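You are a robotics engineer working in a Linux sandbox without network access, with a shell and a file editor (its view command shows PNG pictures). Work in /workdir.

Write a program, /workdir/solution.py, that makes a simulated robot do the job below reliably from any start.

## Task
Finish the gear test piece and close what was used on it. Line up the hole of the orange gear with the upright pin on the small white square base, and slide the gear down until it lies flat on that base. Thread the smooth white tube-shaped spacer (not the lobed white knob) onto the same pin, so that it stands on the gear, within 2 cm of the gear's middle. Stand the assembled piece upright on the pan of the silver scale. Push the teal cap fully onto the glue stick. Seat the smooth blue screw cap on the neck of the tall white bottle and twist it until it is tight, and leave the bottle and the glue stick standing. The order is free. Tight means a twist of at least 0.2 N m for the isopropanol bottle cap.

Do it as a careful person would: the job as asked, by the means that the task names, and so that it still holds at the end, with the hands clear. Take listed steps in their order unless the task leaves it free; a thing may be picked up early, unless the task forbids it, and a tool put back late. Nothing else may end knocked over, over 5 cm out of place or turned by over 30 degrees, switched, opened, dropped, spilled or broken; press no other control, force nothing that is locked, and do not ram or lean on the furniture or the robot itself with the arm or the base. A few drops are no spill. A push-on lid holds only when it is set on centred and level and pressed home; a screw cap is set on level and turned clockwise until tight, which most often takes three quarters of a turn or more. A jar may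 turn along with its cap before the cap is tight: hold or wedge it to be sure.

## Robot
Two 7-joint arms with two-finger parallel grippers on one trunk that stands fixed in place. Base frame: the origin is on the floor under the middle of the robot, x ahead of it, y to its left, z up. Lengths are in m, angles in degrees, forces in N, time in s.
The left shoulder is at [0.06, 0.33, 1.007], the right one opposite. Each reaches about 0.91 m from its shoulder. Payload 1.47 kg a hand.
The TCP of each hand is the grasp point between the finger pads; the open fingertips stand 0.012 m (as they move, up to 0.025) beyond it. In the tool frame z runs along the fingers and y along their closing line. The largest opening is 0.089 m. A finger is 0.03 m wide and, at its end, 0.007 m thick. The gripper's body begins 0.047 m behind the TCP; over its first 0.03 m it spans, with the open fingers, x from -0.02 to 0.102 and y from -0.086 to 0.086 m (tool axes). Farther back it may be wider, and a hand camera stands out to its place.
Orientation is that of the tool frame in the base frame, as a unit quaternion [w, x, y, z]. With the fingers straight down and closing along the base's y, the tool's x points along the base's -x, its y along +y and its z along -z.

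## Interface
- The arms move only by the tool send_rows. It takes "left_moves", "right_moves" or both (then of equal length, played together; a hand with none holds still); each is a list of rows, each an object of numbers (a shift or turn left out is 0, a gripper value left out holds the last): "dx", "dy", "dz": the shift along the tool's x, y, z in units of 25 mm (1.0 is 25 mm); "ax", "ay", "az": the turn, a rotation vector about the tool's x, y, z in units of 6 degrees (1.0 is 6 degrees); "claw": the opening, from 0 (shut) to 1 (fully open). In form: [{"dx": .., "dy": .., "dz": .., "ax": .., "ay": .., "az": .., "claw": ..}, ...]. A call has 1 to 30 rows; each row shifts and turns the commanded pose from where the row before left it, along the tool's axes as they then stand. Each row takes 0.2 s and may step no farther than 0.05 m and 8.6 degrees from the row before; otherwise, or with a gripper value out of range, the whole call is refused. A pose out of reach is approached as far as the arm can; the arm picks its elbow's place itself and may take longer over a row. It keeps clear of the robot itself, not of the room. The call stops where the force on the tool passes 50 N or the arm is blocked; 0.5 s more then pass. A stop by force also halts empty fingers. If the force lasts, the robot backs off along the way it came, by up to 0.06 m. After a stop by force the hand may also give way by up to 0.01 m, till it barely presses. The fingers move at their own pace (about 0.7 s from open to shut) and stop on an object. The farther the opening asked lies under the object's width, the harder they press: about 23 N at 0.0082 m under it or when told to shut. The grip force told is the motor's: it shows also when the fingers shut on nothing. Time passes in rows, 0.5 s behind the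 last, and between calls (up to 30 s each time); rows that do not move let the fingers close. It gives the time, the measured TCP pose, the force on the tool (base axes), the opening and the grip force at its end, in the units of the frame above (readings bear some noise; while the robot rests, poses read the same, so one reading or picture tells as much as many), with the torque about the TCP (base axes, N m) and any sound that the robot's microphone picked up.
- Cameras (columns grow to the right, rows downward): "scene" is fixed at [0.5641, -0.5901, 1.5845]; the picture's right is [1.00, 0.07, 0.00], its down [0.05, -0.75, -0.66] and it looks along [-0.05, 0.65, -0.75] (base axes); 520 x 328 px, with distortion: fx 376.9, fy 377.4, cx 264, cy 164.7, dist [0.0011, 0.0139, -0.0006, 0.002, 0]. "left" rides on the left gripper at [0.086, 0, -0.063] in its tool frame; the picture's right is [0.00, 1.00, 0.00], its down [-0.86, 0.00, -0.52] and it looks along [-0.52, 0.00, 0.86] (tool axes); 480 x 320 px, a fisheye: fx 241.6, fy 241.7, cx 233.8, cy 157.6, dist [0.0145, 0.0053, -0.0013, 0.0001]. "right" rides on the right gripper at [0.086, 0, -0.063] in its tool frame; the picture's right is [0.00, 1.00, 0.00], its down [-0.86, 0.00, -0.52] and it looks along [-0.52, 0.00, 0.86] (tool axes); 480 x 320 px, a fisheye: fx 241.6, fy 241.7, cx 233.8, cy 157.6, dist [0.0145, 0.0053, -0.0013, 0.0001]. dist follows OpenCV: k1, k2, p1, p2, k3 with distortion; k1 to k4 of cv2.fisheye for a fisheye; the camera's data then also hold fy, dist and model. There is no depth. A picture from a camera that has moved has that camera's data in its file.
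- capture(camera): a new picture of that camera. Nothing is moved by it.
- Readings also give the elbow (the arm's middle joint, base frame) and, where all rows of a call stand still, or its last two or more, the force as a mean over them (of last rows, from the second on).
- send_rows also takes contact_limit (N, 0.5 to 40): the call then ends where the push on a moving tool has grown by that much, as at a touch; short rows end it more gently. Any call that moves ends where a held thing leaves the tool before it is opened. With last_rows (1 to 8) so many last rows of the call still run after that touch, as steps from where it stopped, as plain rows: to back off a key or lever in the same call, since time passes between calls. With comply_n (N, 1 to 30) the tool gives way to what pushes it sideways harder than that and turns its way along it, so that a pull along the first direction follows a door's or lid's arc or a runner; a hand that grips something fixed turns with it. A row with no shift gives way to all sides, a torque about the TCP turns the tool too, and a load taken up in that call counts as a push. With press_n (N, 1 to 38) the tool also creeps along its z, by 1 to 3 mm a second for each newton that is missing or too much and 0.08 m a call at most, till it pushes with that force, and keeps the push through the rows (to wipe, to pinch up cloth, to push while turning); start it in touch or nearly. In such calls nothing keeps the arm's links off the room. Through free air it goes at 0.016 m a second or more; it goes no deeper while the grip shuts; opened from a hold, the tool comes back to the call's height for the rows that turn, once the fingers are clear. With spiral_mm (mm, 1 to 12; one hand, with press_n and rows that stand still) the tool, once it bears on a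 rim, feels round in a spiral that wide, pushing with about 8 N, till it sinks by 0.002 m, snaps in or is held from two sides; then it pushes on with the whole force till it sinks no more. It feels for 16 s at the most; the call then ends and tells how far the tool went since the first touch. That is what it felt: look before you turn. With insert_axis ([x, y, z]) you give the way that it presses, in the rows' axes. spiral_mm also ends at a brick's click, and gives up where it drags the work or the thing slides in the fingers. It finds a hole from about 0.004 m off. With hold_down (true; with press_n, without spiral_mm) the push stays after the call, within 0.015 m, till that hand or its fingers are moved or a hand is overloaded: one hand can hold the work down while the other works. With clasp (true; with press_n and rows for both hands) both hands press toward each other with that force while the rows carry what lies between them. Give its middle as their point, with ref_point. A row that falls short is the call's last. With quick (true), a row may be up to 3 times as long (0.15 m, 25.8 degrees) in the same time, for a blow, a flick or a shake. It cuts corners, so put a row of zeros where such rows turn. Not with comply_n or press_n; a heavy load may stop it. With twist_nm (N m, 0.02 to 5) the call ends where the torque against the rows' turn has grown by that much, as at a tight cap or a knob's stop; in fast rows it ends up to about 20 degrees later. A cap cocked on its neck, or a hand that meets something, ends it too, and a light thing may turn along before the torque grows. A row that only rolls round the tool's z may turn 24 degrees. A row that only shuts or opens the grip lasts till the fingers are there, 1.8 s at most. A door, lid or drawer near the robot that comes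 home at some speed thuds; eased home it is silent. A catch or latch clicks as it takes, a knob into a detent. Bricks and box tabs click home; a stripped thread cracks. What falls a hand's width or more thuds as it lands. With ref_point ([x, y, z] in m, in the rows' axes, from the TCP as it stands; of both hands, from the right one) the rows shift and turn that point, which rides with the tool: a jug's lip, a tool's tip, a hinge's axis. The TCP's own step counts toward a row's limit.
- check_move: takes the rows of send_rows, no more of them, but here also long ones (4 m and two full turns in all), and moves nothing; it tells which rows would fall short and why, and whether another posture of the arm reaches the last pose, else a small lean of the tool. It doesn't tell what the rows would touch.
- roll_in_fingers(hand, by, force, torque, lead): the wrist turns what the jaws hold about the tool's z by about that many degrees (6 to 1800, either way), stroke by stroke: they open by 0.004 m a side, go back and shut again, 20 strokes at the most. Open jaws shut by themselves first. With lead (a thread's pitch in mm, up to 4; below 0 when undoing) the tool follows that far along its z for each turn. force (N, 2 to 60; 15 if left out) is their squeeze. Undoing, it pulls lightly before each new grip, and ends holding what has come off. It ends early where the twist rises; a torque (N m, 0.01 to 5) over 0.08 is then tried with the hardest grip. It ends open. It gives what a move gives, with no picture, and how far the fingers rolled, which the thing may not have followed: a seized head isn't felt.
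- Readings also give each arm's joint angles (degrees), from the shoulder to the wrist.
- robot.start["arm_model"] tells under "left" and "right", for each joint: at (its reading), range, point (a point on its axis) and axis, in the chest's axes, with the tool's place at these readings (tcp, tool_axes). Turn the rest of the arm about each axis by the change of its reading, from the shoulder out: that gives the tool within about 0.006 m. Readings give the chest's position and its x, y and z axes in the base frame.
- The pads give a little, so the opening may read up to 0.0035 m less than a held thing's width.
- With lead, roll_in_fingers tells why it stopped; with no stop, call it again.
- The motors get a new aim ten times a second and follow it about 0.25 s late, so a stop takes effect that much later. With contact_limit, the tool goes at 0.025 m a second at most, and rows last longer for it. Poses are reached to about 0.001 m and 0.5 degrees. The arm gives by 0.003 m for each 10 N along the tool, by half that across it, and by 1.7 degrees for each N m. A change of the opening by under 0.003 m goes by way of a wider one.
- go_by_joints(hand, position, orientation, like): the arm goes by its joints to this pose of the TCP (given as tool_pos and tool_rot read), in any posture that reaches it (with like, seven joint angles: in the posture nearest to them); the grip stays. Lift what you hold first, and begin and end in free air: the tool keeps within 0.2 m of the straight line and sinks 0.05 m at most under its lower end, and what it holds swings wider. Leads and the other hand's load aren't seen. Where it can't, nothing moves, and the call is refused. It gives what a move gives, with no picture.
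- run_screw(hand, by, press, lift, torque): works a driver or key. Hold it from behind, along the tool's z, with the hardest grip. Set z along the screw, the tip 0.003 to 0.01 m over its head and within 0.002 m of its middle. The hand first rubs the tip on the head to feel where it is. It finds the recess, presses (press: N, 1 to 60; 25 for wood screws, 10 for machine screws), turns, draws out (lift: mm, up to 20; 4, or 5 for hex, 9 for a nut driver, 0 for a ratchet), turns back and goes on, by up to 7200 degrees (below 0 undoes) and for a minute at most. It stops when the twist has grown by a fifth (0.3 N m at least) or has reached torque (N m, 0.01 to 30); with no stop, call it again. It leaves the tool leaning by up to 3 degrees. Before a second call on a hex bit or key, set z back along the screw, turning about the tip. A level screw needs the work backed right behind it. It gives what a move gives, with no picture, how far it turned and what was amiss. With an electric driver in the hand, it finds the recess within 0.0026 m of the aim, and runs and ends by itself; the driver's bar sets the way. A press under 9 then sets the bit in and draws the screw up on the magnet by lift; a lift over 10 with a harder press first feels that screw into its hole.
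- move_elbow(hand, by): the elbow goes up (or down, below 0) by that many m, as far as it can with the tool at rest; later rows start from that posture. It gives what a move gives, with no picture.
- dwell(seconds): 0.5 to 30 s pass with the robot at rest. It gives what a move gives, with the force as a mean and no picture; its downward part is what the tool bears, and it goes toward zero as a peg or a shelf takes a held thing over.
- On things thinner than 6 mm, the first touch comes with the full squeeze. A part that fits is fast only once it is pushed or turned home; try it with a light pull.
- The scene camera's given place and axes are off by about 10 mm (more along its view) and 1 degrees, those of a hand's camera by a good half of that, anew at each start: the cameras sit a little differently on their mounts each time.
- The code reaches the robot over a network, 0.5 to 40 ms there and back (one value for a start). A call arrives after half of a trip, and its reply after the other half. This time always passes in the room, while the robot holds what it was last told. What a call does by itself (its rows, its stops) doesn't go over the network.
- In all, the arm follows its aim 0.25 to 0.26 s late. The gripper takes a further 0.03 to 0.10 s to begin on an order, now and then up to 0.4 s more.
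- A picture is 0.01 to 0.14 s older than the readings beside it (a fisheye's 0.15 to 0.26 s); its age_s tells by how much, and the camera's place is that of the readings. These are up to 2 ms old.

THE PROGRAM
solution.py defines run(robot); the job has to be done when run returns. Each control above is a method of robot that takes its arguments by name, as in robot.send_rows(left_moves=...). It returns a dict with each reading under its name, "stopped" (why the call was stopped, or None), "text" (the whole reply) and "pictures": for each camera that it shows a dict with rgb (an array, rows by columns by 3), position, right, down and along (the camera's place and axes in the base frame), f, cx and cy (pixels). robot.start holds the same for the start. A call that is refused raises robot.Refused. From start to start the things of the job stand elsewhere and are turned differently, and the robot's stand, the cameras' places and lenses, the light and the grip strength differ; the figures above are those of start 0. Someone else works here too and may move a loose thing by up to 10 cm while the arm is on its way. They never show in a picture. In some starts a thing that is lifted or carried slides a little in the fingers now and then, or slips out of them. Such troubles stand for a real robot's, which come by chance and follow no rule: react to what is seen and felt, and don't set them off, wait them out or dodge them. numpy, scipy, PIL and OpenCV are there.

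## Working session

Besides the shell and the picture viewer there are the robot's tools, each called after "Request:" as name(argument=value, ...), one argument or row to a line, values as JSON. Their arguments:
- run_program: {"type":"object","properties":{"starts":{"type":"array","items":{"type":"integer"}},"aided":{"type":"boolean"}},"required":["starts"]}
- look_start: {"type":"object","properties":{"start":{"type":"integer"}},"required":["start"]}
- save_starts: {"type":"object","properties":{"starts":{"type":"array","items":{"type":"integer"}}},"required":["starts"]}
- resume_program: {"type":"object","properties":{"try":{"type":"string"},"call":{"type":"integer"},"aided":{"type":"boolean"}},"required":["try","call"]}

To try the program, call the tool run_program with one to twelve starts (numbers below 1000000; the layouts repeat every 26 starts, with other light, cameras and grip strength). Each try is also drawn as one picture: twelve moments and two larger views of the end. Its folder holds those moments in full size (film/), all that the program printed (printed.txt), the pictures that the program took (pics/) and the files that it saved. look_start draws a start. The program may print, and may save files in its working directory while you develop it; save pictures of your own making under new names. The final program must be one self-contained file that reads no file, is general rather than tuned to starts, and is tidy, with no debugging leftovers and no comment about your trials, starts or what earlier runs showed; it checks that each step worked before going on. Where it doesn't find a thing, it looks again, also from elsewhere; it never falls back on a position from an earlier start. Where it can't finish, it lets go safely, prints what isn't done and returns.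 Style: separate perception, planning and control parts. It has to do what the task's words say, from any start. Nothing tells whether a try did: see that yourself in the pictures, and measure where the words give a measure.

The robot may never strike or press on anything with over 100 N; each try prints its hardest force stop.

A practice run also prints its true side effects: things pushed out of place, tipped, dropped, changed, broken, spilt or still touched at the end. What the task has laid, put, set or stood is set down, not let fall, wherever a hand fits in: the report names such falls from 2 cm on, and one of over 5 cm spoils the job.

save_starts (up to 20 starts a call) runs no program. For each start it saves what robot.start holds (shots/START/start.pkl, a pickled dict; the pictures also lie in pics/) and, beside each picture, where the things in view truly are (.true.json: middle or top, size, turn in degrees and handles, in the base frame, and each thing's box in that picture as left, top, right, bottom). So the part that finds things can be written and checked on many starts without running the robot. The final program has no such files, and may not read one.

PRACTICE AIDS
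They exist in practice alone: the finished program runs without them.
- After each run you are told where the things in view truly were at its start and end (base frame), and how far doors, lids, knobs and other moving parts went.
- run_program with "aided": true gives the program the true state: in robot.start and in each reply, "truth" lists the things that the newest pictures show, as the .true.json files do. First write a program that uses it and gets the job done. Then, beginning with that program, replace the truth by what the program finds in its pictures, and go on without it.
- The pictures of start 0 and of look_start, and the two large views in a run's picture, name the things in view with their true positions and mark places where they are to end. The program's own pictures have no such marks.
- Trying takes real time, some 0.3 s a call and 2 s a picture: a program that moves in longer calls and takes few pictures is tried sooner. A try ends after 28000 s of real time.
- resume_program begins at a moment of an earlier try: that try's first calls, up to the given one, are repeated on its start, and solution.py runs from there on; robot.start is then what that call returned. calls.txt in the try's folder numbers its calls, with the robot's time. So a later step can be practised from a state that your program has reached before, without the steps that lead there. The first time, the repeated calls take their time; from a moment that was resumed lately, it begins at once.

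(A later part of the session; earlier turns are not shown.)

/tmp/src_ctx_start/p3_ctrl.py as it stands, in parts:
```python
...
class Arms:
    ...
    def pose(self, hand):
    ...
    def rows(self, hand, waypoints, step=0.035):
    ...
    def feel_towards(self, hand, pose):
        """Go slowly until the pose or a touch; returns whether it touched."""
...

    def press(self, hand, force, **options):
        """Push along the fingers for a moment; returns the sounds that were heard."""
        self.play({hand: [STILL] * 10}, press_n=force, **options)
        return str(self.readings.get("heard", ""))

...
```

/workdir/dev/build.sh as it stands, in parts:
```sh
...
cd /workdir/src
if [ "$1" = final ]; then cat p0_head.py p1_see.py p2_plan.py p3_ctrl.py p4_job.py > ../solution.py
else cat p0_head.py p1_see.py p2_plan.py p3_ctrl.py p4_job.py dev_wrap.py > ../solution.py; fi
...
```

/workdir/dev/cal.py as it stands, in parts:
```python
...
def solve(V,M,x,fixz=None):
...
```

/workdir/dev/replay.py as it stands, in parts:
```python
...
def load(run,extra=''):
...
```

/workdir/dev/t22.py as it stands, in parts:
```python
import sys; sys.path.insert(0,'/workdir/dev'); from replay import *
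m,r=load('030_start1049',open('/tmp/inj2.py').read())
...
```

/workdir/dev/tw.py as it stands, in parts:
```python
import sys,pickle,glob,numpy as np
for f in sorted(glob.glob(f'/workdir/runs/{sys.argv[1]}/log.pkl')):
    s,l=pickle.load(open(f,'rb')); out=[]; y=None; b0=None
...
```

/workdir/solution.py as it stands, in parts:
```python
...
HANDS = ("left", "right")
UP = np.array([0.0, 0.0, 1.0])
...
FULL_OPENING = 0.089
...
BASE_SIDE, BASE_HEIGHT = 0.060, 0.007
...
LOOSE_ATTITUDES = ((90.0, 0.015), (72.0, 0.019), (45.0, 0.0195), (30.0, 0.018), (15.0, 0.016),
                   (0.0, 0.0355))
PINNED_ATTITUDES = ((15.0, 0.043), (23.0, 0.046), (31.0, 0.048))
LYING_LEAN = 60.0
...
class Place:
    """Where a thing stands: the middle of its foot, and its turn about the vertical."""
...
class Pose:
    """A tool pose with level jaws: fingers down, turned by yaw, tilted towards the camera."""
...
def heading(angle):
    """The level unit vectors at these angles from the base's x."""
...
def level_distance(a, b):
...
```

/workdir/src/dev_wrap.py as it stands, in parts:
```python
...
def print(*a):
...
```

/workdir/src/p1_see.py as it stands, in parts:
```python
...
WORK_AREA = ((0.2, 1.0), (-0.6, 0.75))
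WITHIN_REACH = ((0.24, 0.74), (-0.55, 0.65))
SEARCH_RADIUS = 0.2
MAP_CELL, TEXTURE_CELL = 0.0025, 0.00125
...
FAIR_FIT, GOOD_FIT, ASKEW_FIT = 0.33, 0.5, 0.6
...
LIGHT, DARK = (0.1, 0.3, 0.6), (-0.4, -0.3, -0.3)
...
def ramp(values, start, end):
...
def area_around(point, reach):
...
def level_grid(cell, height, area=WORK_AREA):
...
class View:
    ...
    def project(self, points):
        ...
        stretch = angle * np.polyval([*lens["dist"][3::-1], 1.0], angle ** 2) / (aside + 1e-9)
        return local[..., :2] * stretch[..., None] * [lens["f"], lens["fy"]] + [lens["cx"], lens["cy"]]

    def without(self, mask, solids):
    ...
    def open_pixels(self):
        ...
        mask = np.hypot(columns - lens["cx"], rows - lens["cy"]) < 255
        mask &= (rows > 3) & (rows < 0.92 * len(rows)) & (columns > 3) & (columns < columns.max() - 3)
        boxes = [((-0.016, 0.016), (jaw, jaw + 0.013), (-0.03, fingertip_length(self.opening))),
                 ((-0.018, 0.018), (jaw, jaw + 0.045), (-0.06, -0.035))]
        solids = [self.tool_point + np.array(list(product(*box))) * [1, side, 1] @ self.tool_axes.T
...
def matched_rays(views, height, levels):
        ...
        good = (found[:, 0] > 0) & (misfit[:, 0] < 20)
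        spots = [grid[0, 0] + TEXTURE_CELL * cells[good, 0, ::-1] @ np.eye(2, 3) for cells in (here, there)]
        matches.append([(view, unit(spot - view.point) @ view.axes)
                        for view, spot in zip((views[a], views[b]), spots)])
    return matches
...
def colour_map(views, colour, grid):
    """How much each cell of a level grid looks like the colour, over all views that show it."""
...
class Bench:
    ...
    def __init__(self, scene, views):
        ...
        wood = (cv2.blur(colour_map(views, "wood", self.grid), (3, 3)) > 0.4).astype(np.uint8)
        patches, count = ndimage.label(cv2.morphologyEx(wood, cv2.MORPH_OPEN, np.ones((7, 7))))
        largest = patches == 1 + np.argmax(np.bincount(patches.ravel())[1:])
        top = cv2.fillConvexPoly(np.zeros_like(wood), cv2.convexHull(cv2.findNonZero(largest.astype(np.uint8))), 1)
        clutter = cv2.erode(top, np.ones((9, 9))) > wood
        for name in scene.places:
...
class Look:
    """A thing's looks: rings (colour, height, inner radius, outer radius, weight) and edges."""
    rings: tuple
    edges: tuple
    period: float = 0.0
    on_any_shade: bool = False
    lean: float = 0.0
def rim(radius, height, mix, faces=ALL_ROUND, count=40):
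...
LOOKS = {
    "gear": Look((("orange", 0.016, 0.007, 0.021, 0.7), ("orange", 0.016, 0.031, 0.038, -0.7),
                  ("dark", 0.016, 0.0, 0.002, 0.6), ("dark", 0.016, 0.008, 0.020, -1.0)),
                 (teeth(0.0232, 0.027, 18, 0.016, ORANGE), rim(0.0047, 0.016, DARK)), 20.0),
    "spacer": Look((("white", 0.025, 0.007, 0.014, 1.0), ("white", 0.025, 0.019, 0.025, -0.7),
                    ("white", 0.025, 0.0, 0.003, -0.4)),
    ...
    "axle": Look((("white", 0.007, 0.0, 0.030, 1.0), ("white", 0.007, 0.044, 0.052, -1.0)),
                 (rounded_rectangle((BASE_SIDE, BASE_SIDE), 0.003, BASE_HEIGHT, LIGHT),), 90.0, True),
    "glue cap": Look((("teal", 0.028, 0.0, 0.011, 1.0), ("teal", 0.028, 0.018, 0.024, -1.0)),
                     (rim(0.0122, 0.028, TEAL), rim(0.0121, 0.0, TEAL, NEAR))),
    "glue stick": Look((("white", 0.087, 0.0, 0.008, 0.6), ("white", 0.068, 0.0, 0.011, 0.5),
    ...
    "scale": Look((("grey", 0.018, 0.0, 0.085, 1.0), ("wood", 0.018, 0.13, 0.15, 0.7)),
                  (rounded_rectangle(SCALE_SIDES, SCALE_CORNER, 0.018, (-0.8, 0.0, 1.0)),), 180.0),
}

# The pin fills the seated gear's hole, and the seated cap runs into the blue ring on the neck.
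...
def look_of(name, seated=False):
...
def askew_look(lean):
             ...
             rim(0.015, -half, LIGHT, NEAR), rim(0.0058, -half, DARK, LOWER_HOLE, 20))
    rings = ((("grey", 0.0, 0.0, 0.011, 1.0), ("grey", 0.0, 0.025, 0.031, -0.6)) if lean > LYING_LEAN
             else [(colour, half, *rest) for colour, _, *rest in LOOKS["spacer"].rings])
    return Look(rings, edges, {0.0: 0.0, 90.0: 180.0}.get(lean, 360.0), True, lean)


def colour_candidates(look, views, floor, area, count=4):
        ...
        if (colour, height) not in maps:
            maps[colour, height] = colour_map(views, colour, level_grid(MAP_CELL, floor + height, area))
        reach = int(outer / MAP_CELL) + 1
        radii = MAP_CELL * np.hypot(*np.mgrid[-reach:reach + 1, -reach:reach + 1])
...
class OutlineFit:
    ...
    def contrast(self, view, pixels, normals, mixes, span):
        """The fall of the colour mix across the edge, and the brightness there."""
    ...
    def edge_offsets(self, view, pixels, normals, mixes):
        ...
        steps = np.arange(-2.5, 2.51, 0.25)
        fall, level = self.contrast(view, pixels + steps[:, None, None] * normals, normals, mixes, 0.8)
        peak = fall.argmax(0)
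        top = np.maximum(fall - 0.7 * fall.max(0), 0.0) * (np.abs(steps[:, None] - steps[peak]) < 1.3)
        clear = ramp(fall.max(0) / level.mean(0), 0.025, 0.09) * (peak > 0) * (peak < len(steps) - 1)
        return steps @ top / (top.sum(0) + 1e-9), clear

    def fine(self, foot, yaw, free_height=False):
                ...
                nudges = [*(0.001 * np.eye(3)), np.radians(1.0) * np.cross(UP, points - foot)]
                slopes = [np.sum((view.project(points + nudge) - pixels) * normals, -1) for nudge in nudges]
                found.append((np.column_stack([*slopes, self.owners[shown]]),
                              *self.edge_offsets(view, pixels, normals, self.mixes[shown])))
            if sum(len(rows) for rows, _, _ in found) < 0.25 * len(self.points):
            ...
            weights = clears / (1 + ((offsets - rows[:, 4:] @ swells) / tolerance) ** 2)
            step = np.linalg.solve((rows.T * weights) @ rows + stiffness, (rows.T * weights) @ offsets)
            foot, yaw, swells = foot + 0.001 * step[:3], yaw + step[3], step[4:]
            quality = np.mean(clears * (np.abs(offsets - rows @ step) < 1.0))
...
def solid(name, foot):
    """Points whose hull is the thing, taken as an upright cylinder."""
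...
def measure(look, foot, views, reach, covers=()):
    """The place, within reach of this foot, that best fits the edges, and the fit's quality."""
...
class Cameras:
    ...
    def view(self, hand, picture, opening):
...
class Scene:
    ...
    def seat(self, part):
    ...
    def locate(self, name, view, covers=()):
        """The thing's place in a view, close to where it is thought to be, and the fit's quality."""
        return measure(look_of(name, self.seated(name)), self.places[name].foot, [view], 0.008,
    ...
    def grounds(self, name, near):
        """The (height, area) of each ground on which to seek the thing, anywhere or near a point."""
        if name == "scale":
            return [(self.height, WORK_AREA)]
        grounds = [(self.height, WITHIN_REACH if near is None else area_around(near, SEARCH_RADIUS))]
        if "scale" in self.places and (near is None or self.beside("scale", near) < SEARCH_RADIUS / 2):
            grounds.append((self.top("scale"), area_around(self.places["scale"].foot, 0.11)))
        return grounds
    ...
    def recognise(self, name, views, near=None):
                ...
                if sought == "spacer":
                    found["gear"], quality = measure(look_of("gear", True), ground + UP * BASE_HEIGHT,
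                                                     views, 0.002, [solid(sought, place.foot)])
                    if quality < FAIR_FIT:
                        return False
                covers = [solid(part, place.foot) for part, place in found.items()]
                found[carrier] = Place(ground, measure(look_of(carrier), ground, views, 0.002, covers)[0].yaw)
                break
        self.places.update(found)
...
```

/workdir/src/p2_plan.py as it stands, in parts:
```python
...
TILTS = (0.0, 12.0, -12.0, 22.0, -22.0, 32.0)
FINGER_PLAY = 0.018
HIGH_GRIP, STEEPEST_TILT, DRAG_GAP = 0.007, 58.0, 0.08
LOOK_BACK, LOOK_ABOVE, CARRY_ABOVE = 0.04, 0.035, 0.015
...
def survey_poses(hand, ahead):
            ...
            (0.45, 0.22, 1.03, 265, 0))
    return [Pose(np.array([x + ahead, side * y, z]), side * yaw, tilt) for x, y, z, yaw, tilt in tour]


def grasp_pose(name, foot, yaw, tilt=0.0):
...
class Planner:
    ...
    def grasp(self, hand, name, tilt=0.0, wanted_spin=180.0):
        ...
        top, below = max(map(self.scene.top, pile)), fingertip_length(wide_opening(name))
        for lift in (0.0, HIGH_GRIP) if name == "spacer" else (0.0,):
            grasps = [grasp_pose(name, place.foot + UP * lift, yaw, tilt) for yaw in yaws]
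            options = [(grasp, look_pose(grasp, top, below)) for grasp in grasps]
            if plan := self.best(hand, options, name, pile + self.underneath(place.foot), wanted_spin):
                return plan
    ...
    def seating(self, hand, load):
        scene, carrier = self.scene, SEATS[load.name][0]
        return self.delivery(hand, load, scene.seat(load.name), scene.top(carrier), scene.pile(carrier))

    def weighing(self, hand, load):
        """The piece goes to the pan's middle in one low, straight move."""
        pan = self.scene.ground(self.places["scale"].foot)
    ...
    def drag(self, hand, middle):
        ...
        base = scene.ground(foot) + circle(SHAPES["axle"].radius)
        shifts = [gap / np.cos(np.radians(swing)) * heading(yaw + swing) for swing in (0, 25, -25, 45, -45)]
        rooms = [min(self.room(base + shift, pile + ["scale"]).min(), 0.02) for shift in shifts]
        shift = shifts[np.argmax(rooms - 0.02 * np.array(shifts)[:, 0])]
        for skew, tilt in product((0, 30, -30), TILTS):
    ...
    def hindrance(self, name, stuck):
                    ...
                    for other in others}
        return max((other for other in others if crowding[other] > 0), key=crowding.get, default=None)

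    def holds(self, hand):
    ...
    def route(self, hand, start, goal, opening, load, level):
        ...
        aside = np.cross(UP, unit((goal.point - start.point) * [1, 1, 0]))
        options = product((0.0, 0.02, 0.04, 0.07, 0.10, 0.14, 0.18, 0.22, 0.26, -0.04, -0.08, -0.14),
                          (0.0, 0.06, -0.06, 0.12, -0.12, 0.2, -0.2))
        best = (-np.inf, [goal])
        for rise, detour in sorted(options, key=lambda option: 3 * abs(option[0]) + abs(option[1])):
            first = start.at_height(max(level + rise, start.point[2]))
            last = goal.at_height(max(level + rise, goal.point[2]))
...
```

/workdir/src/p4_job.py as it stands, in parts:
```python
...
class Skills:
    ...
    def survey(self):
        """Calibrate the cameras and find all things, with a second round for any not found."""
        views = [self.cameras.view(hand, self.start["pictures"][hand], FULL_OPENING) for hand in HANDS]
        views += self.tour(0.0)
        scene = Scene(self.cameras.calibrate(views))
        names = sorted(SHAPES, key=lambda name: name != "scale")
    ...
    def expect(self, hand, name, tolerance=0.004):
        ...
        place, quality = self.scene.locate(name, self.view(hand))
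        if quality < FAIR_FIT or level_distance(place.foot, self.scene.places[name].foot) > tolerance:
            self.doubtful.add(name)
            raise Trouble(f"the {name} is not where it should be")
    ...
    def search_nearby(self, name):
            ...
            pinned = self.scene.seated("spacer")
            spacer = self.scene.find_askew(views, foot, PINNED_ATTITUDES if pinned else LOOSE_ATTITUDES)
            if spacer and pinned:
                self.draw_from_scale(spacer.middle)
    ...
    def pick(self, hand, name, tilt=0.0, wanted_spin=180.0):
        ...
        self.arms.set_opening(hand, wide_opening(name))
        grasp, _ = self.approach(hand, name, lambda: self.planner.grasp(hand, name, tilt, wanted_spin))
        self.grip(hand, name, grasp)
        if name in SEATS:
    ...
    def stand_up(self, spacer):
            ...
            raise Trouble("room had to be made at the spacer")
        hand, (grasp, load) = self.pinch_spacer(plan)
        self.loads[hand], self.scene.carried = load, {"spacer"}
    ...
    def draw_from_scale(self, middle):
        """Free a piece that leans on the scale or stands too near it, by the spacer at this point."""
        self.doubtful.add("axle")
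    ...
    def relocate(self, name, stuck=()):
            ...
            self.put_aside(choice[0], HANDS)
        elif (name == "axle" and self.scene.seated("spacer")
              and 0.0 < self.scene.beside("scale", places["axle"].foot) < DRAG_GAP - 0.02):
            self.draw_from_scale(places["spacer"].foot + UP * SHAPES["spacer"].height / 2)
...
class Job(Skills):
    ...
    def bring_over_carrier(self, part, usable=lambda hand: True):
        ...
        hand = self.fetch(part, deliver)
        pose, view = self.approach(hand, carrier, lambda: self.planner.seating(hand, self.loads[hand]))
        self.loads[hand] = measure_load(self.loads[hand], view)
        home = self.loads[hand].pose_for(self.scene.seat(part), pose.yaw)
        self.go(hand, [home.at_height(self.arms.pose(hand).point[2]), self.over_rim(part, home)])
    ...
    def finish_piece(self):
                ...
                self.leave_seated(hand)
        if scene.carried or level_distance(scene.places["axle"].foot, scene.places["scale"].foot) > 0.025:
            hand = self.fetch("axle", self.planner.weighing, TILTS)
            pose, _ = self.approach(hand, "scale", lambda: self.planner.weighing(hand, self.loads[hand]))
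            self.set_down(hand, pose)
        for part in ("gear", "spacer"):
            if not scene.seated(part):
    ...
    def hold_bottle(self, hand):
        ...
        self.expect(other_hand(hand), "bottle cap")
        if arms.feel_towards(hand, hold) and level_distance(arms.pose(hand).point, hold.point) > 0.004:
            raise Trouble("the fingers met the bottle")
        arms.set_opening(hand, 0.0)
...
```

```bash
cd /workdir; cp -r src /tmp/src_before_tidy; python - <<'E'
import sys; sys.path.insert(0,'/tmp'); from sub import sub
f='p1_see.py'
sub(f,'''        return local[..., :2] * stretch[..., None] * [lens["f"], lens["fy"]] + [lens["cx"], lens["cy"]]
''','''        bent = local[..., :2] * stretch[..., None]
        return bent * [lens["f"], lens["fy"]] + [lens["cx"], lens["cy"]]
''')
sub(f,'''        mask &= (rows > 3) & (rows < 0.92 * len(rows)) & (columns > 3) & (columns < columns.max() - 3)
''','''        mask &= (rows > 3) & (rows < 0.92 * len(rows))
        mask &= (columns > 3) & (columns < columns.max() - 3)
''')
sub(f,'''        spots = [grid[0, 0] + TEXTURE_CELL * cells[good, 0, ::-1] @ np.eye(2, 3) for cells in (here, there)]
''','''        spots = [grid[0, 0] + TEXTURE_CELL * cells[good, 0, ::-1] @ np.eye(2, 3)
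                 for cells in (here, there)]
''')
sub(f,'patches, count = ndimage','patches, _ = ndimage')
sub(f,'''        top = cv2.fillConvexPoly(np.zeros_like(wood), cv2.convexHull(cv2.findNonZero(largest.astype(np.uint8))), 1)
''','''        outline = cv2.convexHull(cv2.findNonZero(largest.astype(np.uint8)))
        top = cv2.fillConvexPoly(np.zeros_like(wood), outline, 1)
''')
sub(f,'''BASE_HEIGHT, LIGHT),), 90.0, True),
''','''BASE_HEIGHT, LIGHT),),
                 period=90.0, on_any_shade=True),
''')
sub(f,'rim(0.0047, 0.016, DARK)), 20.0),','rim(0.0047, 0.016, DARK)), period=20.0),')
sub(f,'''(-0.8, 0.0, 1.0)),), 180.0),
''','''(-0.8, 0.0, 1.0)),),
                  period=180.0),
''')
sub(f,'''    """A thing's looks: rings (colour, height, inner radius, outer radius, weight) and edges."""
''','''    """A thing's looks: rings (colour, height, inner radius, outer radius, weight) and edges.

    The edges repeat after a turn by the period, which is 0 for a round thing.
    """
''')
sub(f,'''    rings = ((("grey", 0.0, 0.0, 0.011, 1.0), ("grey", 0.0, 0.025, 0.031, -0.6)) if lean > LYING_LEAN
             else [(colour, half, *rest) for colour, _, *rest in LOOKS["spacer"].rings])
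    return Look(rings, edges, {0.0: 0.0, 90.0: 180.0}.get(lean, 360.0), True, lean)
''','''    if lean > LYING_LEAN:
        rings = (("grey", 0.0, 0.0, 0.011, 1.0), ("grey", 0.0, 0.025, 0.031, -0.6))
    else:
        rings = tuple((colour, half, *rest) for colour, _, *rest in LOOKS["spacer"].rings)
    period = {0.0: 0.0, 90.0: 180.0}.get(lean, 360.0)
    return Look(rings, edges, period, on_any_shade=True, lean=lean)
''')
sub(f,'''            maps[colour, height] = colour_map(views, colour, level_grid(MAP_CELL, floor + height, area))
''','''            grid = level_grid(MAP_CELL, floor + height, area)
            maps[colour, height] = colour_map(views, colour, grid)
''')
sub(f,'''        fall, level = self.contrast(view, pixels + steps[:, None, None] * normals, normals, mixes, 0.8)
        peak = fall.argmax(0)
        top = np.maximum(fall - 0.7 * fall.max(0), 0.0) * (np.abs(steps[:, None] - steps[peak]) < 1.3)
        clear = ramp(fall.max(0) / level.mean(0), 0.025, 0.09) * (peak > 0) * (peak < len(steps) - 1)
        return steps @ top / (top.sum(0) + 1e-9), clear
''','''        across = pixels + steps[:, None, None] * normals
        fall, level = self.contrast(view, across, normals, mixes, 0.8)
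        peak, steepest = fall.argmax(0), fall.max(0)
        top = np.maximum(fall - 0.7 * steepest, 0.0) * (np.abs(steps[:, None] - steps[peak]) < 1.3)
        clear = ramp(steepest / level.mean(0), 0.025, 0.09) * (peak > 0) * (peak < len(steps) - 1)
        return steps @ top / (top.sum(0) + 1e-9), clear
''')
sub(f,'''                slopes = [np.sum((view.project(points + nudge) - pixels) * normals, -1) for nudge in nudges]
''','''                slopes = [np.sum((view.project(points + nudge) - pixels) * normals, -1)
                          for nudge in nudges]
''')
sub(f,'''            step = np.linalg.solve((rows.T * weights) @ rows + stiffness, (rows.T * weights) @ offsets)
''','''            weighted = rows.T * weights
            step = np.linalg.solve(weighted @ rows + stiffness, weighted @ offsets)
''')
sub(f,'''"""The thing's place in a view, close to where it is thought to be, and the fit's quality."""''','''"""The thing's place in a view, near where it is thought to be, and the fit's quality."""''')
sub(f,'''        """The (height, area) of each ground on which to seek the thing, anywhere or near a point."""
        if name == "scale":
            return [(self.height, WORK_AREA)]
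        grounds = [(self.height, WITHIN_REACH if near is None else area_around(near, SEARCH_RADIUS))]
        if "scale" in self.places and (near is None or self.beside("scale", near) < SEARCH_RADIUS / 2):
''','''        """The (height, area) of each ground on which to seek it, anywhere or near a point."""
        if name == "scale":
            return [(self.height, WORK_AREA)]
        anywhere = near is None
        grounds = [(self.height, WITHIN_REACH if anywhere else area_around(near, SEARCH_RADIUS))]
        if "scale" in self.places and (anywhere or self.beside("scale", near) < SEARCH_RADIUS / 2):
''')
sub(f,'''                    found["gear"], quality = measure(look_of("gear", True), ground + UP * BASE_HEIGHT,
                                                     views, 0.002, [solid(sought, place.foot)])
''','''                    seat, covers = ground + UP * BASE_HEIGHT, [solid(sought, place.foot)]
                    found["gear"], quality = measure(look_of("gear", True), seat, views, 0.002, covers)
'''.replace('found["gear"], quality = measure(look_of("gear", True), seat, views, 0.002, covers)','''found["gear"], quality = measure(look_of("gear", seated=True), seat, views,
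                                                     0.002, covers)'''))
sub(f,'''                found[carrier] = Place(ground, measure(look_of(carrier), ground, views, 0.002, covers)[0].yaw)
''','''                beneath, _ = measure(look_of(carrier), ground, views, 0.002, covers)
                found[carrier] = Place(ground, beneath.yaw)
''')
f='p2_plan.py'
sub(f,'''    return [Pose(np.array([x + ahead, side * y, z]), side * yaw, tilt) for x, y, z, yaw, tilt in tour]
''','''    return [Pose(np.array([x + ahead, side * y, z]), side * yaw, tilt)
            for x, y, z, yaw, tilt in tour]
''')
sub(f,'''        for lift in (0.0, HIGH_GRIP) if''','''        ignore = pile + self.underneath(place.foot)
        for lift in (0.0, HIGH_GRIP) if''')
sub(f,'name, pile + self.underneath(place.foot), wanted_spin)','name, ignore, wanted_spin)')
sub(f,'''        return self.delivery(hand, load, scene.seat(load.name), scene.top(carrier), scene.pile(carrier))
''','''        return self.delivery(hand, load, scene.seat(load.name), scene.top(carrier),
                             ignore=scene.pile(carrier))
''')
sub(f,'''heading(yaw + swing) for swing in (0, 25, -25, 45, -45)]
''','''heading(yaw + swing)
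                  for swing in (0, 25, -25, 45, -45)]
''')
sub(f,'''        return max((other for other in others if crowding[other] > 0), key=crowding.get, default=None)
''','''        too_near = [other for other in others if crowding[other] > 0]
        return max(too_near, key=crowding.get, default=None)
''')
sub(f,'''        options = product((0.0, 0.02, 0.04, 0.07, 0.10, 0.14, 0.18, 0.22, 0.26, -0.04, -0.08, -0.14),
                          (0.0, 0.06, -0.06, 0.12, -0.12, 0.2, -0.2))
        best = (-np.inf, [goal])
        for rise, detour in sorted(options, key=lambda option: 3 * abs(option[0]) + abs(option[1])):
''','''        options = sorted(product(RISES, DETOURS), key=lambda pair: 3 * abs(pair[0]) + abs(pair[1]))
        best = (-np.inf, [goal])
        for rise, detour in options:
''')
sub(f,'''FINGER_PLAY = 0.018
''','''RISES = (0.0, 0.02, 0.04, 0.07, 0.10, 0.14, 0.18, 0.22, 0.26, -0.04, -0.08, -0.14)
DETOURS = (0.0, 0.06, -0.06, 0.12, -0.12, 0.2, -0.2)
FINGER_PLAY = 0.018
''')
f='p3_ctrl.py'
sub(f,'def press(self, hand, force, **options):','def press(self, hand, force):')
sub(f,'press_n=force, **options)','press_n=force)')
f='p4_job.py'
sub(f,'''        views = [self.cameras.view(hand, self.start["pictures"][hand], FULL_OPENING) for hand in HANDS]
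''','''        views = [self.cameras.view(hand, self.start["pictures"][hand], FULL_OPENING)
                 for hand in HANDS]
''')
sub(f,'''        if quality < FAIR_FIT or level_distance(place.foot, self.scene.places[name].foot) > tolerance:
''','''        astray = level_distance(place.foot, self.scene.places[name].foot)
        if quality < FAIR_FIT or astray > tolerance:
''')
sub(f,'''            spacer = self.scene.find_askew(views, foot, PINNED_ATTITUDES if pinned else LOOSE_ATTITUDES)
''','''            attitudes = PINNED_ATTITUDES if pinned else LOOSE_ATTITUDES
            spacer = self.scene.find_askew(views, foot, attitudes)
''')
sub(f,'''        grasp, _ = self.approach(hand, name, lambda: self.planner.grasp(hand, name, tilt, wanted_spin))
''','''        plan = partial(self.planner.grasp, hand, name, tilt, wanted_spin)
        grasp, _ = self.approach(hand, name, plan)
''')
sub(f,'hand, (grasp, load) = self.pinch_spacer(plan)','hand, (_, load) = self.pinch_spacer(plan)')
sub(f,'"""Free a piece that leans on the scale or stands too near it, by the spacer at this point."""','"""Free a piece that leans on the scale or stands too near it, by its spacer\'s middle."""')
sub(f,'''        pose, view = self.approach(hand, carrier, lambda: self.planner.seating(hand, self.loads[hand]))
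''','''        pose, view = self.approach(hand, carrier,
                                   lambda: self.planner.seating(hand, self.loads[hand]))
''')
sub(f,'''        if scene.carried or level_distance(scene.places["axle"].foot, scene.places["scale"].foot) > 0.025:
''','''        off_middle = level_distance(scene.places["axle"].foot, scene.places["scale"].foot)
        if scene.carried or off_middle > 0.025:
''')
sub(f,'''            pose, _ = self.approach(hand, "scale", lambda: self.planner.weighing(hand, self.loads[hand]))
''','''            pose, _ = self.approach(hand, "scale",
                                    lambda: self.planner.weighing(hand, self.loads[hand]))
''')
sub(f,'''        if arms.feel_towards(hand, hold) and level_distance(arms.pose(hand).point, hold.point) > 0.004:
''','''        touched = arms.feel_towards(hand, hold)
        if touched and level_distance(arms.pose(hand).point, hold.point) > 0.004:
''')
sub(f,'''"""The piece goes''','''XX''',0)
sub(f,'''        elif (name == "axle" and self.scene.seated("spacer")
''','''        elif (name == "axle" and self.scene.seated("spacer") and "scale" in places
''')
E
dev/build.sh final; awk 'length>100{print FNR": "length": "$0}' solution.py; export OMP_NUM_THREADS=1; dev/fault.sh axle; cat > dev/t23.py <<'E'
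import sys; sys.path.insert(0,'/workdir/dev'); from replay import *
m,r=load(sys.argv[1]); s,l=pickle.load(open(f'/workdir/runs/{sys.argv[1]}/log.pkl','rb')); m.run(r)
print(len(m.LOG),len(l),'same args',sum(repr(a[1])==repr(b[1]) for a,b in zip(m.LOG,l)))
E
python dev/t23.py 031_start206 | tail -1; dev/build.sh final
```

```text
1840 ../solution.py
1898 ../solution.py
159 159 same args 159
1840 ../solution.py
```

Request:
run_program(
  starts=[2001,2002,2003,2004,2005,2006,2007,2008,2009,2010,2011,2012],
)

```text
start 2001: the program ran to its end; ended at 340 s after 255 calls; force stops 0; side effects: none; picture: runs/032_start2001/film.png
truly, at the start (base frame, m): printed gear middle [0.414, -0.057, 0.768], turned 134.0 degrees; test axle foot top [0.49, 0.09, 0.767], turned 7.0 degrees; printed spacer middle [0.508, -0.151, 0.772], turned -19.0 degrees; printed test axle middle [0.49, 0.09, 0.782], turned 7.0 degrees; kitchen scale pan top [0.708, -0.1, 0.778], turned -90.0 degrees; glue stick middle [0.323, 0.285, 0.803], turned 1.0 degrees; isopropanol bottle middle [0.365, -0.158, 0.851], turned 69.0 degrees; isopropanol bottle cap middle [0.45, -0.2, 0.768], turned -90.0 degrees; kitchen scale tare button middle [0.604, -0.155, 0.779], slid to -0.0 (shut 0.0, open 0.002); glue stick cap middle [0.4, 0.28, 0.774], turned -90.0 degrees; printed knob middle [0.61, -0.23, 0.772], turned 12.0 degrees
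truly, at the end (base frame, m): printed gear middle [0.689, -0.102, 0.794], turned -100.0 degrees; test axle foot top [0.69, -0.101, 0.785], turned 20.0 degrees; printed spacer middle [0.689, -0.101, 0.814], turned -46.0 degrees; printed test axle middle [0.69, -0.101, 0.8], turned 20.0 degrees; kitchen scale pan top [0.708, -0.1, 0.778], turned -90.0 degrees; glue stick middle [0.324, 0.284, 0.803], turned 1.0 degrees; isopropanol bottle middle [0.368, -0.16, 0.851], turned 44.0 degrees; glue stick cap middle [0.324, 0.284, 0.842], turned -100.0 degrees; isopropanol bottle cap middle [0.368, -0.16, 0.939], turned -78.0 degrees
truly, parts that move: kitchen scale tare button slides from 0 (shut) to 2 (open) mm: -0 at the start, -0 to -0 on the way, -0 at the end
Done: the test piece, assembled and on the scale
Done: the cap on the glue stick
Done: the cap tight on the bottle

start 2002: the program ran to its end; ended at 346 s after 255 calls; force stops 0; side effects: none; picture: runs/032_start2002/film.png
truly, at the start (base frame, m): printed gear middle [0.572, 0.132, 0.768], turned 91.0 degrees; test axle foot top [0.624, -0.076, 0.767], turned -74.0 degrees; printed spacer middle [0.447, 0.176, 0.772], turned 162.0 degrees; printed test axle middle [0.624, -0.076, 0.782], turned -74.0 degrees; kitchen scale pan top [0.808, -0.1, 0.778], turned -90.0 degrees; glue stick middle [0.413, 0.102, 0.803], turned 135.0 degrees; isopropanol bottle middle [0.587, -0.285, 0.851], turned 164.0 degrees; isopropanol bottle cap middle [0.55, -0.2, 0.768], turned -90.0 degrees; glue stick cap middle [0.5, 0.28, 0.774], turned -90.0 degrees
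truly, at the end (base frame, m): printed gear middle [0.79, -0.1, 0.794], turned 101.0 degrees; test axle foot top [0.791, -0.099, 0.785], turned -70.0 degrees; printed spacer middle [0.792, -0.099, 0.814], turned -124.0 degrees; printed test axle middle [0.791, -0.099, 0.8], turned -70.0 degrees; kitchen scale pan top [0.808, -0.1, 0.778], turned -90.0 degrees; glue stick middle [0.414, 0.1, 0.803], turned 135.0 degrees; isopropanol bottle middle [0.589, -0.286, 0.851], turned 145.0 degrees; isopropanol bottle cap middle [0.589, -0.286, 0.939], turned 8.0 degrees
truly, parts that move: kitchen scale tare button slides from 0 (shut) to 2 (open) mm: -0 at the start, -0 to -0 on the way, -0 at the end; filament dryer key slides from 0 (shut) to 3 (open) mm: -0 at the start, -0 to -0 on the way, -0 at the end
Done: the test piece, assembled and on the scale
Done: the cap on the glue stick
Done: the cap tight on the bottle

start 2003: the program ran to its end; ended at 327 s after 243 calls; force stops 0; side effects: none; picture: runs/032_start2003/film.png
truly, at the start (base frame, m): printed gear middle [0.515, 0.195, 0.768], turned -104.0 degrees; test axle foot top [0.578, -0.022, 0.767], turned 98.0 degrees; printed spacer middle [0.372, -0.197, 0.772], turned 132.0 degrees; printed test axle middle [0.578, -0.022, 0.782], turned 98.0 degrees; kitchen scale pan top [0.758, -0.1, 0.778], turned -90.0 degrees; glue stick middle [0.414, 0.387, 0.803], turned -96.0 degrees; isopropanol bottle middle [0.454, 0.068, 0.851], turned 177.0 degrees; glue stick cap middle [0.45, 0.28, 0.774], turned -90.0 degrees; isopropanol bottle cap middle [0.5, -0.2, 0.768], turned -90.0 degrees
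truly, at the end (base frame, m): printed gear middle [0.74, -0.1, 0.794], turned -50.0 degrees; test axle foot top [0.74, -0.099, 0.785], turned 110.0 degrees; printed spacer middle [0.74, -0.1, 0.814], turned 113.0 degrees; printed test axle middle [0.74, -0.099, 0.8], turned 110.0 degrees; kitchen scale pan top [0.758, -0.1, 0.778], turned -90.0 degrees; glue stick middle [0.415, 0.387, 0.803], turned -96.0 degrees; isopropanol bottle middle [0.456, 0.069, 0.851], turned 149.0 degrees; glue stick cap middle [0.415, 0.387, 0.842], turned -70.0 degrees
truly, parts that move: kitchen scale tare button slides from 0 (shut) to 2 (open) mm: -0 at the start, -0 to -0 on the way, -0 at the end
Done: the test piece, assembled and on the scale
Done: the cap on the glue stick
Done: the cap tight on the bottle

start 2004: the program ran to its end; ended at 351 s after 255 calls; force stops 0; side effects: none; picture: runs/032_start2004/film.png
truly, at the start (base frame, m): printed gear middle [0.42, 0.335, 0.768], turned 47.0 degrees; test axle foot top [0.517, 0.055, 0.767], turned -71.0 degrees; printed spacer middle [0.475, 0.171, 0.772], turned 0.0 degrees; printed test axle middle [0.517, 0.055, 0.782], turned -71.0 degrees; kitchen scale pan top [0.758, -0.15, 0.778], turned -90.0 degrees; glue stick middle [0.557, 0.437, 0.803], turned -30.0 degrees; isopropanol bottle middle [0.516, -0.122, 0.851], turned -15.0 degrees; glue stick cap middle [0.45, 0.23, 0.774], turned -90.0 degrees; usb stick middle [0.625, 0.29, 0.764], turned -70.0 degrees
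truly, at the end (base frame, m): printed gear middle [0.739, -0.149, 0.794], turned 8.0 degrees; test axle foot top [0.74, -0.149, 0.785], turned -80.0 degrees; printed spacer middle [0.74, -0.149, 0.814], turned 11.0 degrees; printed test axle middle [0.74, -0.149, 0.8], turned -80.0 degrees; kitchen scale pan top [0.758, -0.15, 0.778], turned -90.0 degrees; glue stick middle [0.558, 0.437, 0.803], turned -29.0 degrees; isopropanol bottle middle [0.521, -0.122, 0.851], turned -34.0 degrees; glue stick cap middle [0.558, 0.437, 0.842], turned -70.0 degrees
truly, parts that move: kitchen scale tare button slides from 0 (shut) to 2 (open) mm: -0 at the start, -0 to -0 on the way, -0 at the end
Done: the test piece, assembled and on the scale
Done: the cap on the glue stick
Done: the cap tight on the bottle

start 2005: the program ran to its end; ended at 358 s after 255 calls; force stops 0; side effects: none; picture: runs/032_start2005/film.png
truly, at the start (base frame, m): printed gear middle [0.423, 0.166, 0.768], turned 164.0 degrees; test axle foot top [0.529, 0.194, 0.767], turned -167.0 degrees; printed spacer middle [0.487, 0.024, 0.772], turned -154.0 degrees; printed test axle middle [0.529, 0.194, 0.782], turned -167.0 degrees; kitchen scale pan top [0.808, -0.1, 0.778], turned -90.0 degrees; glue stick middle [0.615, 0.402, 0.803], turned 127.0 degrees; isopropanol bottle middle [0.606, 0.068, 0.851], turned -7.0 degrees; glue stick cap middle [0.5, 0.28, 0.774], turned -90.0 degrees; isopropanol bottle cap middle [0.55, -0.2, 0.768], turned -90.0 degrees
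truly, at the end (base frame, m): printed gear middle [0.788, -0.1, 0.794], turned 174.0 degrees; test axle foot top [0.788, -0.1, 0.785], turned -160.0 degrees; printed spacer middle [0.789, -0.098, 0.814], turned -137.0 degrees; printed test axle middle [0.788, -0.1, 0.8], turned -160.0 degrees; kitchen scale pan top [0.808, -0.1, 0.778], turned -90.0 degrees; glue stick middle [0.616, 0.403, 0.803], turned 127.0 degrees; isopropanol bottle middle [0.607, 0.067, 0.851], turned -23.0 degrees; glue stick cap middle [0.616, 0.403, 0.842], turned -69.0 degrees
truly, parts that move: kitchen scale tare button slides from 0 (shut) to 2 (open) mm: -0 at the start, -0 to -0 on the way, -0 at the end
Done: the test piece, assembled and on the scale
Done: the cap on the glue stick
Done: the cap tight on the bottle

start 2006: the program ran to its end; ended at 372 s after 273 calls; force stops 0; side effects: none; picture: runs/032_start2006/film.png
truly, at the start (base frame, m): printed gear middle [0.586, 0.338, 0.768], turned 48.0 degrees; test axle foot top [0.608, 0.24, 0.767], turned 79.0 degrees; printed spacer middle [0.453, -0.016, 0.772], turned -115.0 degrees; printed test axle middle [0.608, 0.24, 0.782], turned 79.0 degrees; kitchen scale pan top [0.808, -0.15, 0.778], turned -90.0 degrees; glue stick middle [0.421, 0.057, 0.803], turned 123.0 degrees; isopropanol bottle middle [0.584, -0.008, 0.851], turned 64.0 degrees; glue stick cap middle [0.5, 0.23, 0.774], turned -90.0 degrees; isopropanol bottle cap middle [0.55, -0.25, 0.768], turned -90.0 degrees
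truly, at the end (base frame, m): printed gear middle [0.79, -0.149, 0.794], turned -159.0 degrees; test axle foot top [0.791, -0.149, 0.785], turned -170.0 degrees; printed spacer middle [0.791, -0.15, 0.814], turned 61.0 degrees; printed test axle middle [0.791, -0.149, 0.8], turned -170.0 degrees; kitchen scale pan top [0.808, -0.15, 0.778], turned -90.0 degrees; glue stick middle [0.422, 0.056, 0.803], turned 123.0 degrees; isopropanol bottle middle [0.589, -0.008, 0.851], turned 28.0 degrees
truly, parts that move: kitchen scale tare button slides from 0 (shut) to 2 (open) mm: -0 at the start, -0 to -0 on the way, -0 at the end
Done: the test piece, assembled and on the scale
Done: the cap on the glue stick
Done: the cap tight on the bottle

start 2007: the program ran to its end; ended at 365 s after 265 calls; force stops 0; side effects: none; picture: runs/032_start2007/film.png
truly, at the start (base frame, m): printed gear middle [0.357, -0.059, 0.768], turned 46.0 degrees; test axle foot top [0.363, 0.187, 0.767], turned 150.0 degrees; printed spacer middle [0.336, 0.017, 0.772], turned 40.0 degrees; printed test axle middle [0.363, 0.187, 0.782], turned 150.0 degrees; kitchen scale pan top [0.708, -0.1, 0.778], turned -90.0 degrees; glue stick middle [0.443, 0.156, 0.803], turned -55.0 degrees; isopropanol bottle middle [0.384, -0.254, 0.851], turned -177.0 degrees; isopropanol bottle cap middle [0.45, -0.2, 0.768], turned -90.0 degrees; kitchen scale tare button middle [0.604, -0.155, 0.779], slid to -0.0 (shut 0.0, open 0.002); glue stick cap middle [0.4, 0.28, 0.774], turned -90.0 degrees; printed knob middle [0.61, -0.23, 0.772], turned 12.0 degrees
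truly, at the end (base frame, m): printed gear middle [0.69, -0.099, 0.794], turned -133.0 degrees; test axle foot top [0.691, -0.099, 0.785], turned 20.0 degrees; printed spacer middle [0.69, -0.099, 0.814], turned -100.0 degrees; printed test axle middle [0.691, -0.099, 0.8], turned 20.0 degrees; kitchen scale pan top [0.708, -0.1, 0.778], turned -90.0 degrees; glue stick middle [0.444, 0.156, 0.803], turned -55.0 degrees; isopropanol bottle middle [0.381, -0.257, 0.851], turned 148.0 degrees; isopropanol bottle cap middle [0.381, -0.257, 0.939], turned 70.0 degrees; sanding block middle [0.585, 0.52, 0.775], turned -95.0 degrees
truly, parts that move: kitchen scale tare button slides from 0 (shut) to 2 (open) mm: -0 at the start, -0 to -0 on the way, -0 at the end
Done: the test piece, assembled and on the scale
Done: the cap on the glue stick
Done: the cap tight on the bottle

start 2008: the program ran to its end; ended at 344 s after 252 calls; force stops 0; side effects: none; picture: runs/032_start2008/film.png
truly, at the start (base frame, m): printed gear middle [0.314, 0.218, 0.768], turned 77.0 degrees; test axle foot top [0.369, -0.002, 0.767], turned 164.0 degrees; printed spacer middle [0.375, -0.147, 0.772], turned -66.0 degrees; printed test axle middle [0.369, -0.002, 0.782], turned 164.0 degrees; kitchen scale pan top [0.708, -0.1, 0.778], turned -90.0 degrees; glue stick middle [0.465, 0.281, 0.803], turned 130.0 degrees; isopropanol bottle middle [0.505, 0.074, 0.851], turned 135.0 degrees; glue stick cap middle [0.4, 0.28, 0.774], turned -90.0 degrees; isopropanol bottle cap middle [0.45, -0.2, 0.768], turned -90.0 degrees; sponge middle [0.6, 0.19, 0.776]; usb stick middle [0.575, 0.34, 0.764], turned -70.0 degrees; kitchen scale tare button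 middle [0.604, -0.155, 0.779], slid to -0.0 (shut 0.0, open 0.002); peeled brim middle [0.685, 0.235, 0.76], turned -162.0 degrees; printed knob middle [0.61, -0.23, 0.772], turned 12.0 degrees
truly, at the end (base frame, m): printed gear middle [0.689, -0.099, 0.794], turned -6.0 degrees; test axle foot top [0.69, -0.1, 0.785], turned 110.0 degrees; printed spacer middle [0.69, -0.099, 0.814], turned -171.0 degrees; printed test axle middle [0.69, -0.1, 0.8], turned 110.0 degrees; kitchen scale pan top [0.708, -0.1, 0.778], turned -90.0 degrees; glue stick middle [0.467, 0.281, 0.803], turned 130.0 degrees; isopropanol bottle middle [0.506, 0.076, 0.851], turned 93.0 degrees; glue stick cap middle [0.467, 0.281, 0.842], turned -139.0 degrees; sanding block middle [0.585, 0.52, 0.775], turned -95.0 degrees
truly, parts that move: kitchen scale tare button slides from 0 (shut) to 2 (open) mm: -0 at the start, -0 to -0 on the way, -0 at the end
Trouble: the spacer is not where it should be
Done: the test piece, assembled and on the scale
Done: the cap on the glue stick
Done: the cap tight on the bottle

start 2009: the program ran to its end; ended at 354 s after 260 calls; force stops 0; side effects: none; picture: runs/032_start2009/film.png
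truly, at the start (base frame, m): printed gear middle [0.497, 0.416, 0.768], turned 60.0 degrees; test axle foot top [0.503, 0.179, 0.767], turned 169.0 degrees; printed spacer middle [0.601, 0.244, 0.772], turned -96.0 degrees; printed test axle middle [0.503, 0.179, 0.782], turned 169.0 degrees; kitchen scale pan top [0.808, -0.05, 0.778], turned -90.0 degrees; glue stick middle [0.416, 0.241, 0.803], turned 43.0 degrees; isopropanol bottle middle [0.519, -0.059, 0.851], turned 49.0 degrees; glue stick cap middle [0.5, 0.33, 0.774], turned -90.0 degrees; usb stick middle [0.675, 0.39, 0.764], turned -70.0 degrees; sponge middle [0.7, 0.24, 0.776]
truly, at the end (base frame, m): printed gear middle [0.788, -0.05, 0.794], turned 20.0 degrees; test axle foot top [0.788, -0.051, 0.785], turned 110.0 degrees; printed spacer middle [0.788, -0.05, 0.814], turned -165.0 degrees; printed test axle middle [0.788, -0.051, 0.8], turned 110.0 degrees; kitchen scale pan top [0.808, -0.05, 0.778], turned -90.0 degrees; glue stick middle [0.418, 0.241, 0.803], turned 43.0 degrees; isopropanol bottle middle [0.521, -0.06, 0.851], turned 4.0 degrees; glue stick cap middle [0.418, 0.241, 0.842], turned -100.0 degrees
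truly, parts that move: kitchen scale tare button slides from 0 (shut) to 2 (open) mm: -0 at the start, -0 to -0 on the way, -0 at the end
Done: the test piece, assembled and on the scale
Done: the cap on the glue stick
Done: the cap tight on the bottle

start 2010: the program ran to its end; ended at 343 s after 258 calls; force stops 0; side effects: none; picture: runs/032_start2010/film.png
truly, at the start (base frame, m): printed gear middle [0.368, 0.149, 0.768], turned -73.0 degrees; test axle foot top [0.491, 0.086, 0.767], turned -77.0 degrees; printed spacer middle [0.594, -0.053, 0.772], turned 18.0 degrees; printed test axle middle [0.491, 0.086, 0.782], turned -77.0 degrees; kitchen scale pan top [0.758, -0.1, 0.778], turned -90.0 degrees; glue stick middle [0.516, 0.366, 0.803], turned 64.0 degrees; isopropanol bottle middle [0.397, -0.188, 0.851], turned -21.0 degrees; glue stick cap middle [0.45, 0.28, 0.774], turned -90.0 degrees; isopropanol bottle cap middle [0.5, -0.2, 0.768], turned -90.0 degrees; sponge middle [0.65, 0.19, 0.776]; usb stick middle [0.625, 0.34, 0.764], turned -70.0 degrees; kitchen scale tare button middle [0.654, -0.155, 0.779], slid to -0.0 (shut 0.0, open 0.002)
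truly, at the end (base frame, m): printed gear middle [0.74, -0.1, 0.794], turned -65.0 degrees; test axle foot top [0.74, -0.1, 0.785], turned -70.0 degrees; printed spacer middle [0.74, -0.101, 0.814], turned 65.0 degrees; printed test axle middle [0.74, -0.1, 0.8], turned -70.0 degrees; kitchen scale pan top [0.758, -0.1, 0.778], turned -90.0 degrees; glue stick middle [0.518, 0.365, 0.803], turned 64.0 degrees; isopropanol bottle middle [0.397, -0.188, 0.851], turned -27.0 degrees; glue stick cap middle [0.518, 0.365, 0.842], turned -90.0 degrees; isopropanol bottle cap middle [0.397, -0.188, 0.939], turned -110.0 degrees
truly, parts that move: kitchen scale tare button slides from 0 (shut) to 2 (open) mm: -0 at the start, -0 to -0 on the way, -0 at the end
Done: the test piece, assembled and on the scale
Done: the cap on the glue stick
Done: the cap tight on the bottle

start 2011: the program ran to its end; ended at 347 s after 258 calls; force stops 0; side effects: none; picture: runs/032_start2011/film.png
truly, at the start (base frame, m): printed gear middle [0.476, 0.055, 0.768], turned 52.0 degrees; test axle foot top [0.577, -0.087, 0.767], turned -180.0 degrees; printed spacer middle [0.444, -0.098, 0.772], turned 84.0 degrees; printed test axle middle [0.577, -0.087, 0.782], turned -180.0 degrees; kitchen scale pan top [0.758, -0.1, 0.778], turned -90.0 degrees; glue stick middle [0.356, 0.316, 0.803], turned 117.0 degrees; isopropanol bottle middle [0.421, -0.222, 0.851], turned 130.0 degrees; glue stick cap middle [0.45, 0.28, 0.774], turned -90.0 degrees; isopropanol bottle cap middle [0.5, -0.2, 0.768], turned -90.0 degrees
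truly, at the end (base frame, m): printed gear middle [0.739, -0.1, 0.794], turned 108.0 degrees; test axle foot top [0.739, -0.1, 0.785], turned -160.0 degrees; printed spacer middle [0.738, -0.1, 0.814], turned 164.0 degrees; printed test axle middle [0.739, -0.1, 0.8], turned -160.0 degrees; kitchen scale pan top [0.758, -0.1, 0.778], turned -90.0 degrees; glue stick middle [0.357, 0.316, 0.803], turned 117.0 degrees; isopropanol bottle middle [0.42, -0.222, 0.851], turned 119.0 degrees; glue stick cap middle [0.357, 0.316, 0.842], turned -70.0 degrees; isopropanol bottle cap middle [0.42, -0.222, 0.939], turned 126.0 degrees
truly, parts that move: kitchen scale tare button slides from 0 (shut) to 2 (open) mm: -0 at the start, -0 to -0 on the way, -0 at the end
Done: the test piece, assembled and on the scale
Done: the cap on the glue stick
Done: the cap tight on the bottle

start 2012: the program ran to its end; ended at 352 s after 261 calls; force stops 0; side effects: none; picture: runs/032_start2012/film.png
truly, at the start (base frame, m): printed gear middle [0.466, -0.018, 0.768], turned -25.0 degrees; test axle foot top [0.572, 0.039, 0.767], turned 95.0 degrees; printed spacer middle [0.403, 0.17, 0.772], turned -49.0 degrees; printed test axle middle [0.572, 0.039, 0.782], turned 95.0 degrees; kitchen scale pan top [0.758, -0.1, 0.778], turned -90.0 degrees; glue stick middle [0.528, 0.274, 0.803], turned 171.0 degrees; isopropanol bottle middle [0.495, -0.309, 0.851], turned 74.0 degrees; isopropanol bottle cap middle [0.5, -0.2, 0.768], turned -90.0 degrees; glue stick cap middle [0.45, 0.28, 0.774], turned -90.0 degrees
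truly, at the end (base frame, m): printed gear middle [0.738, -0.1, 0.794], turned -39.0 degrees; test axle foot top [0.738, -0.1, 0.785], turned 110.0 degrees; printed spacer middle [0.739, -0.1, 0.814], turned -29.0 degrees; printed test axle middle [0.738, -0.1, 0.8], turned 110.0 degrees; kitchen scale pan top [0.758, -0.1, 0.778], turned -90.0 degrees; glue stick middle [0.53, 0.274, 0.803], turned 171.0 degrees; isopropanol bottle middle [0.495, -0.308, 0.851], turned 52.0 degrees; isopropanol bottle cap middle [0.495, -0.308, 0.939], turned 34.0 degrees; glue stick cap middle [0.53, 0.274, 0.842], turned -60.0 degrees
truly, parts that move: kitchen scale tare button slides from 0 (shut) to 2 (open) mm: -0 at the start, -0 to -0 on the way, -0 at the end
Done: the test piece, assembled and on the scale
Done: the cap on the glue stick
Done: the cap tight on the bottle
```

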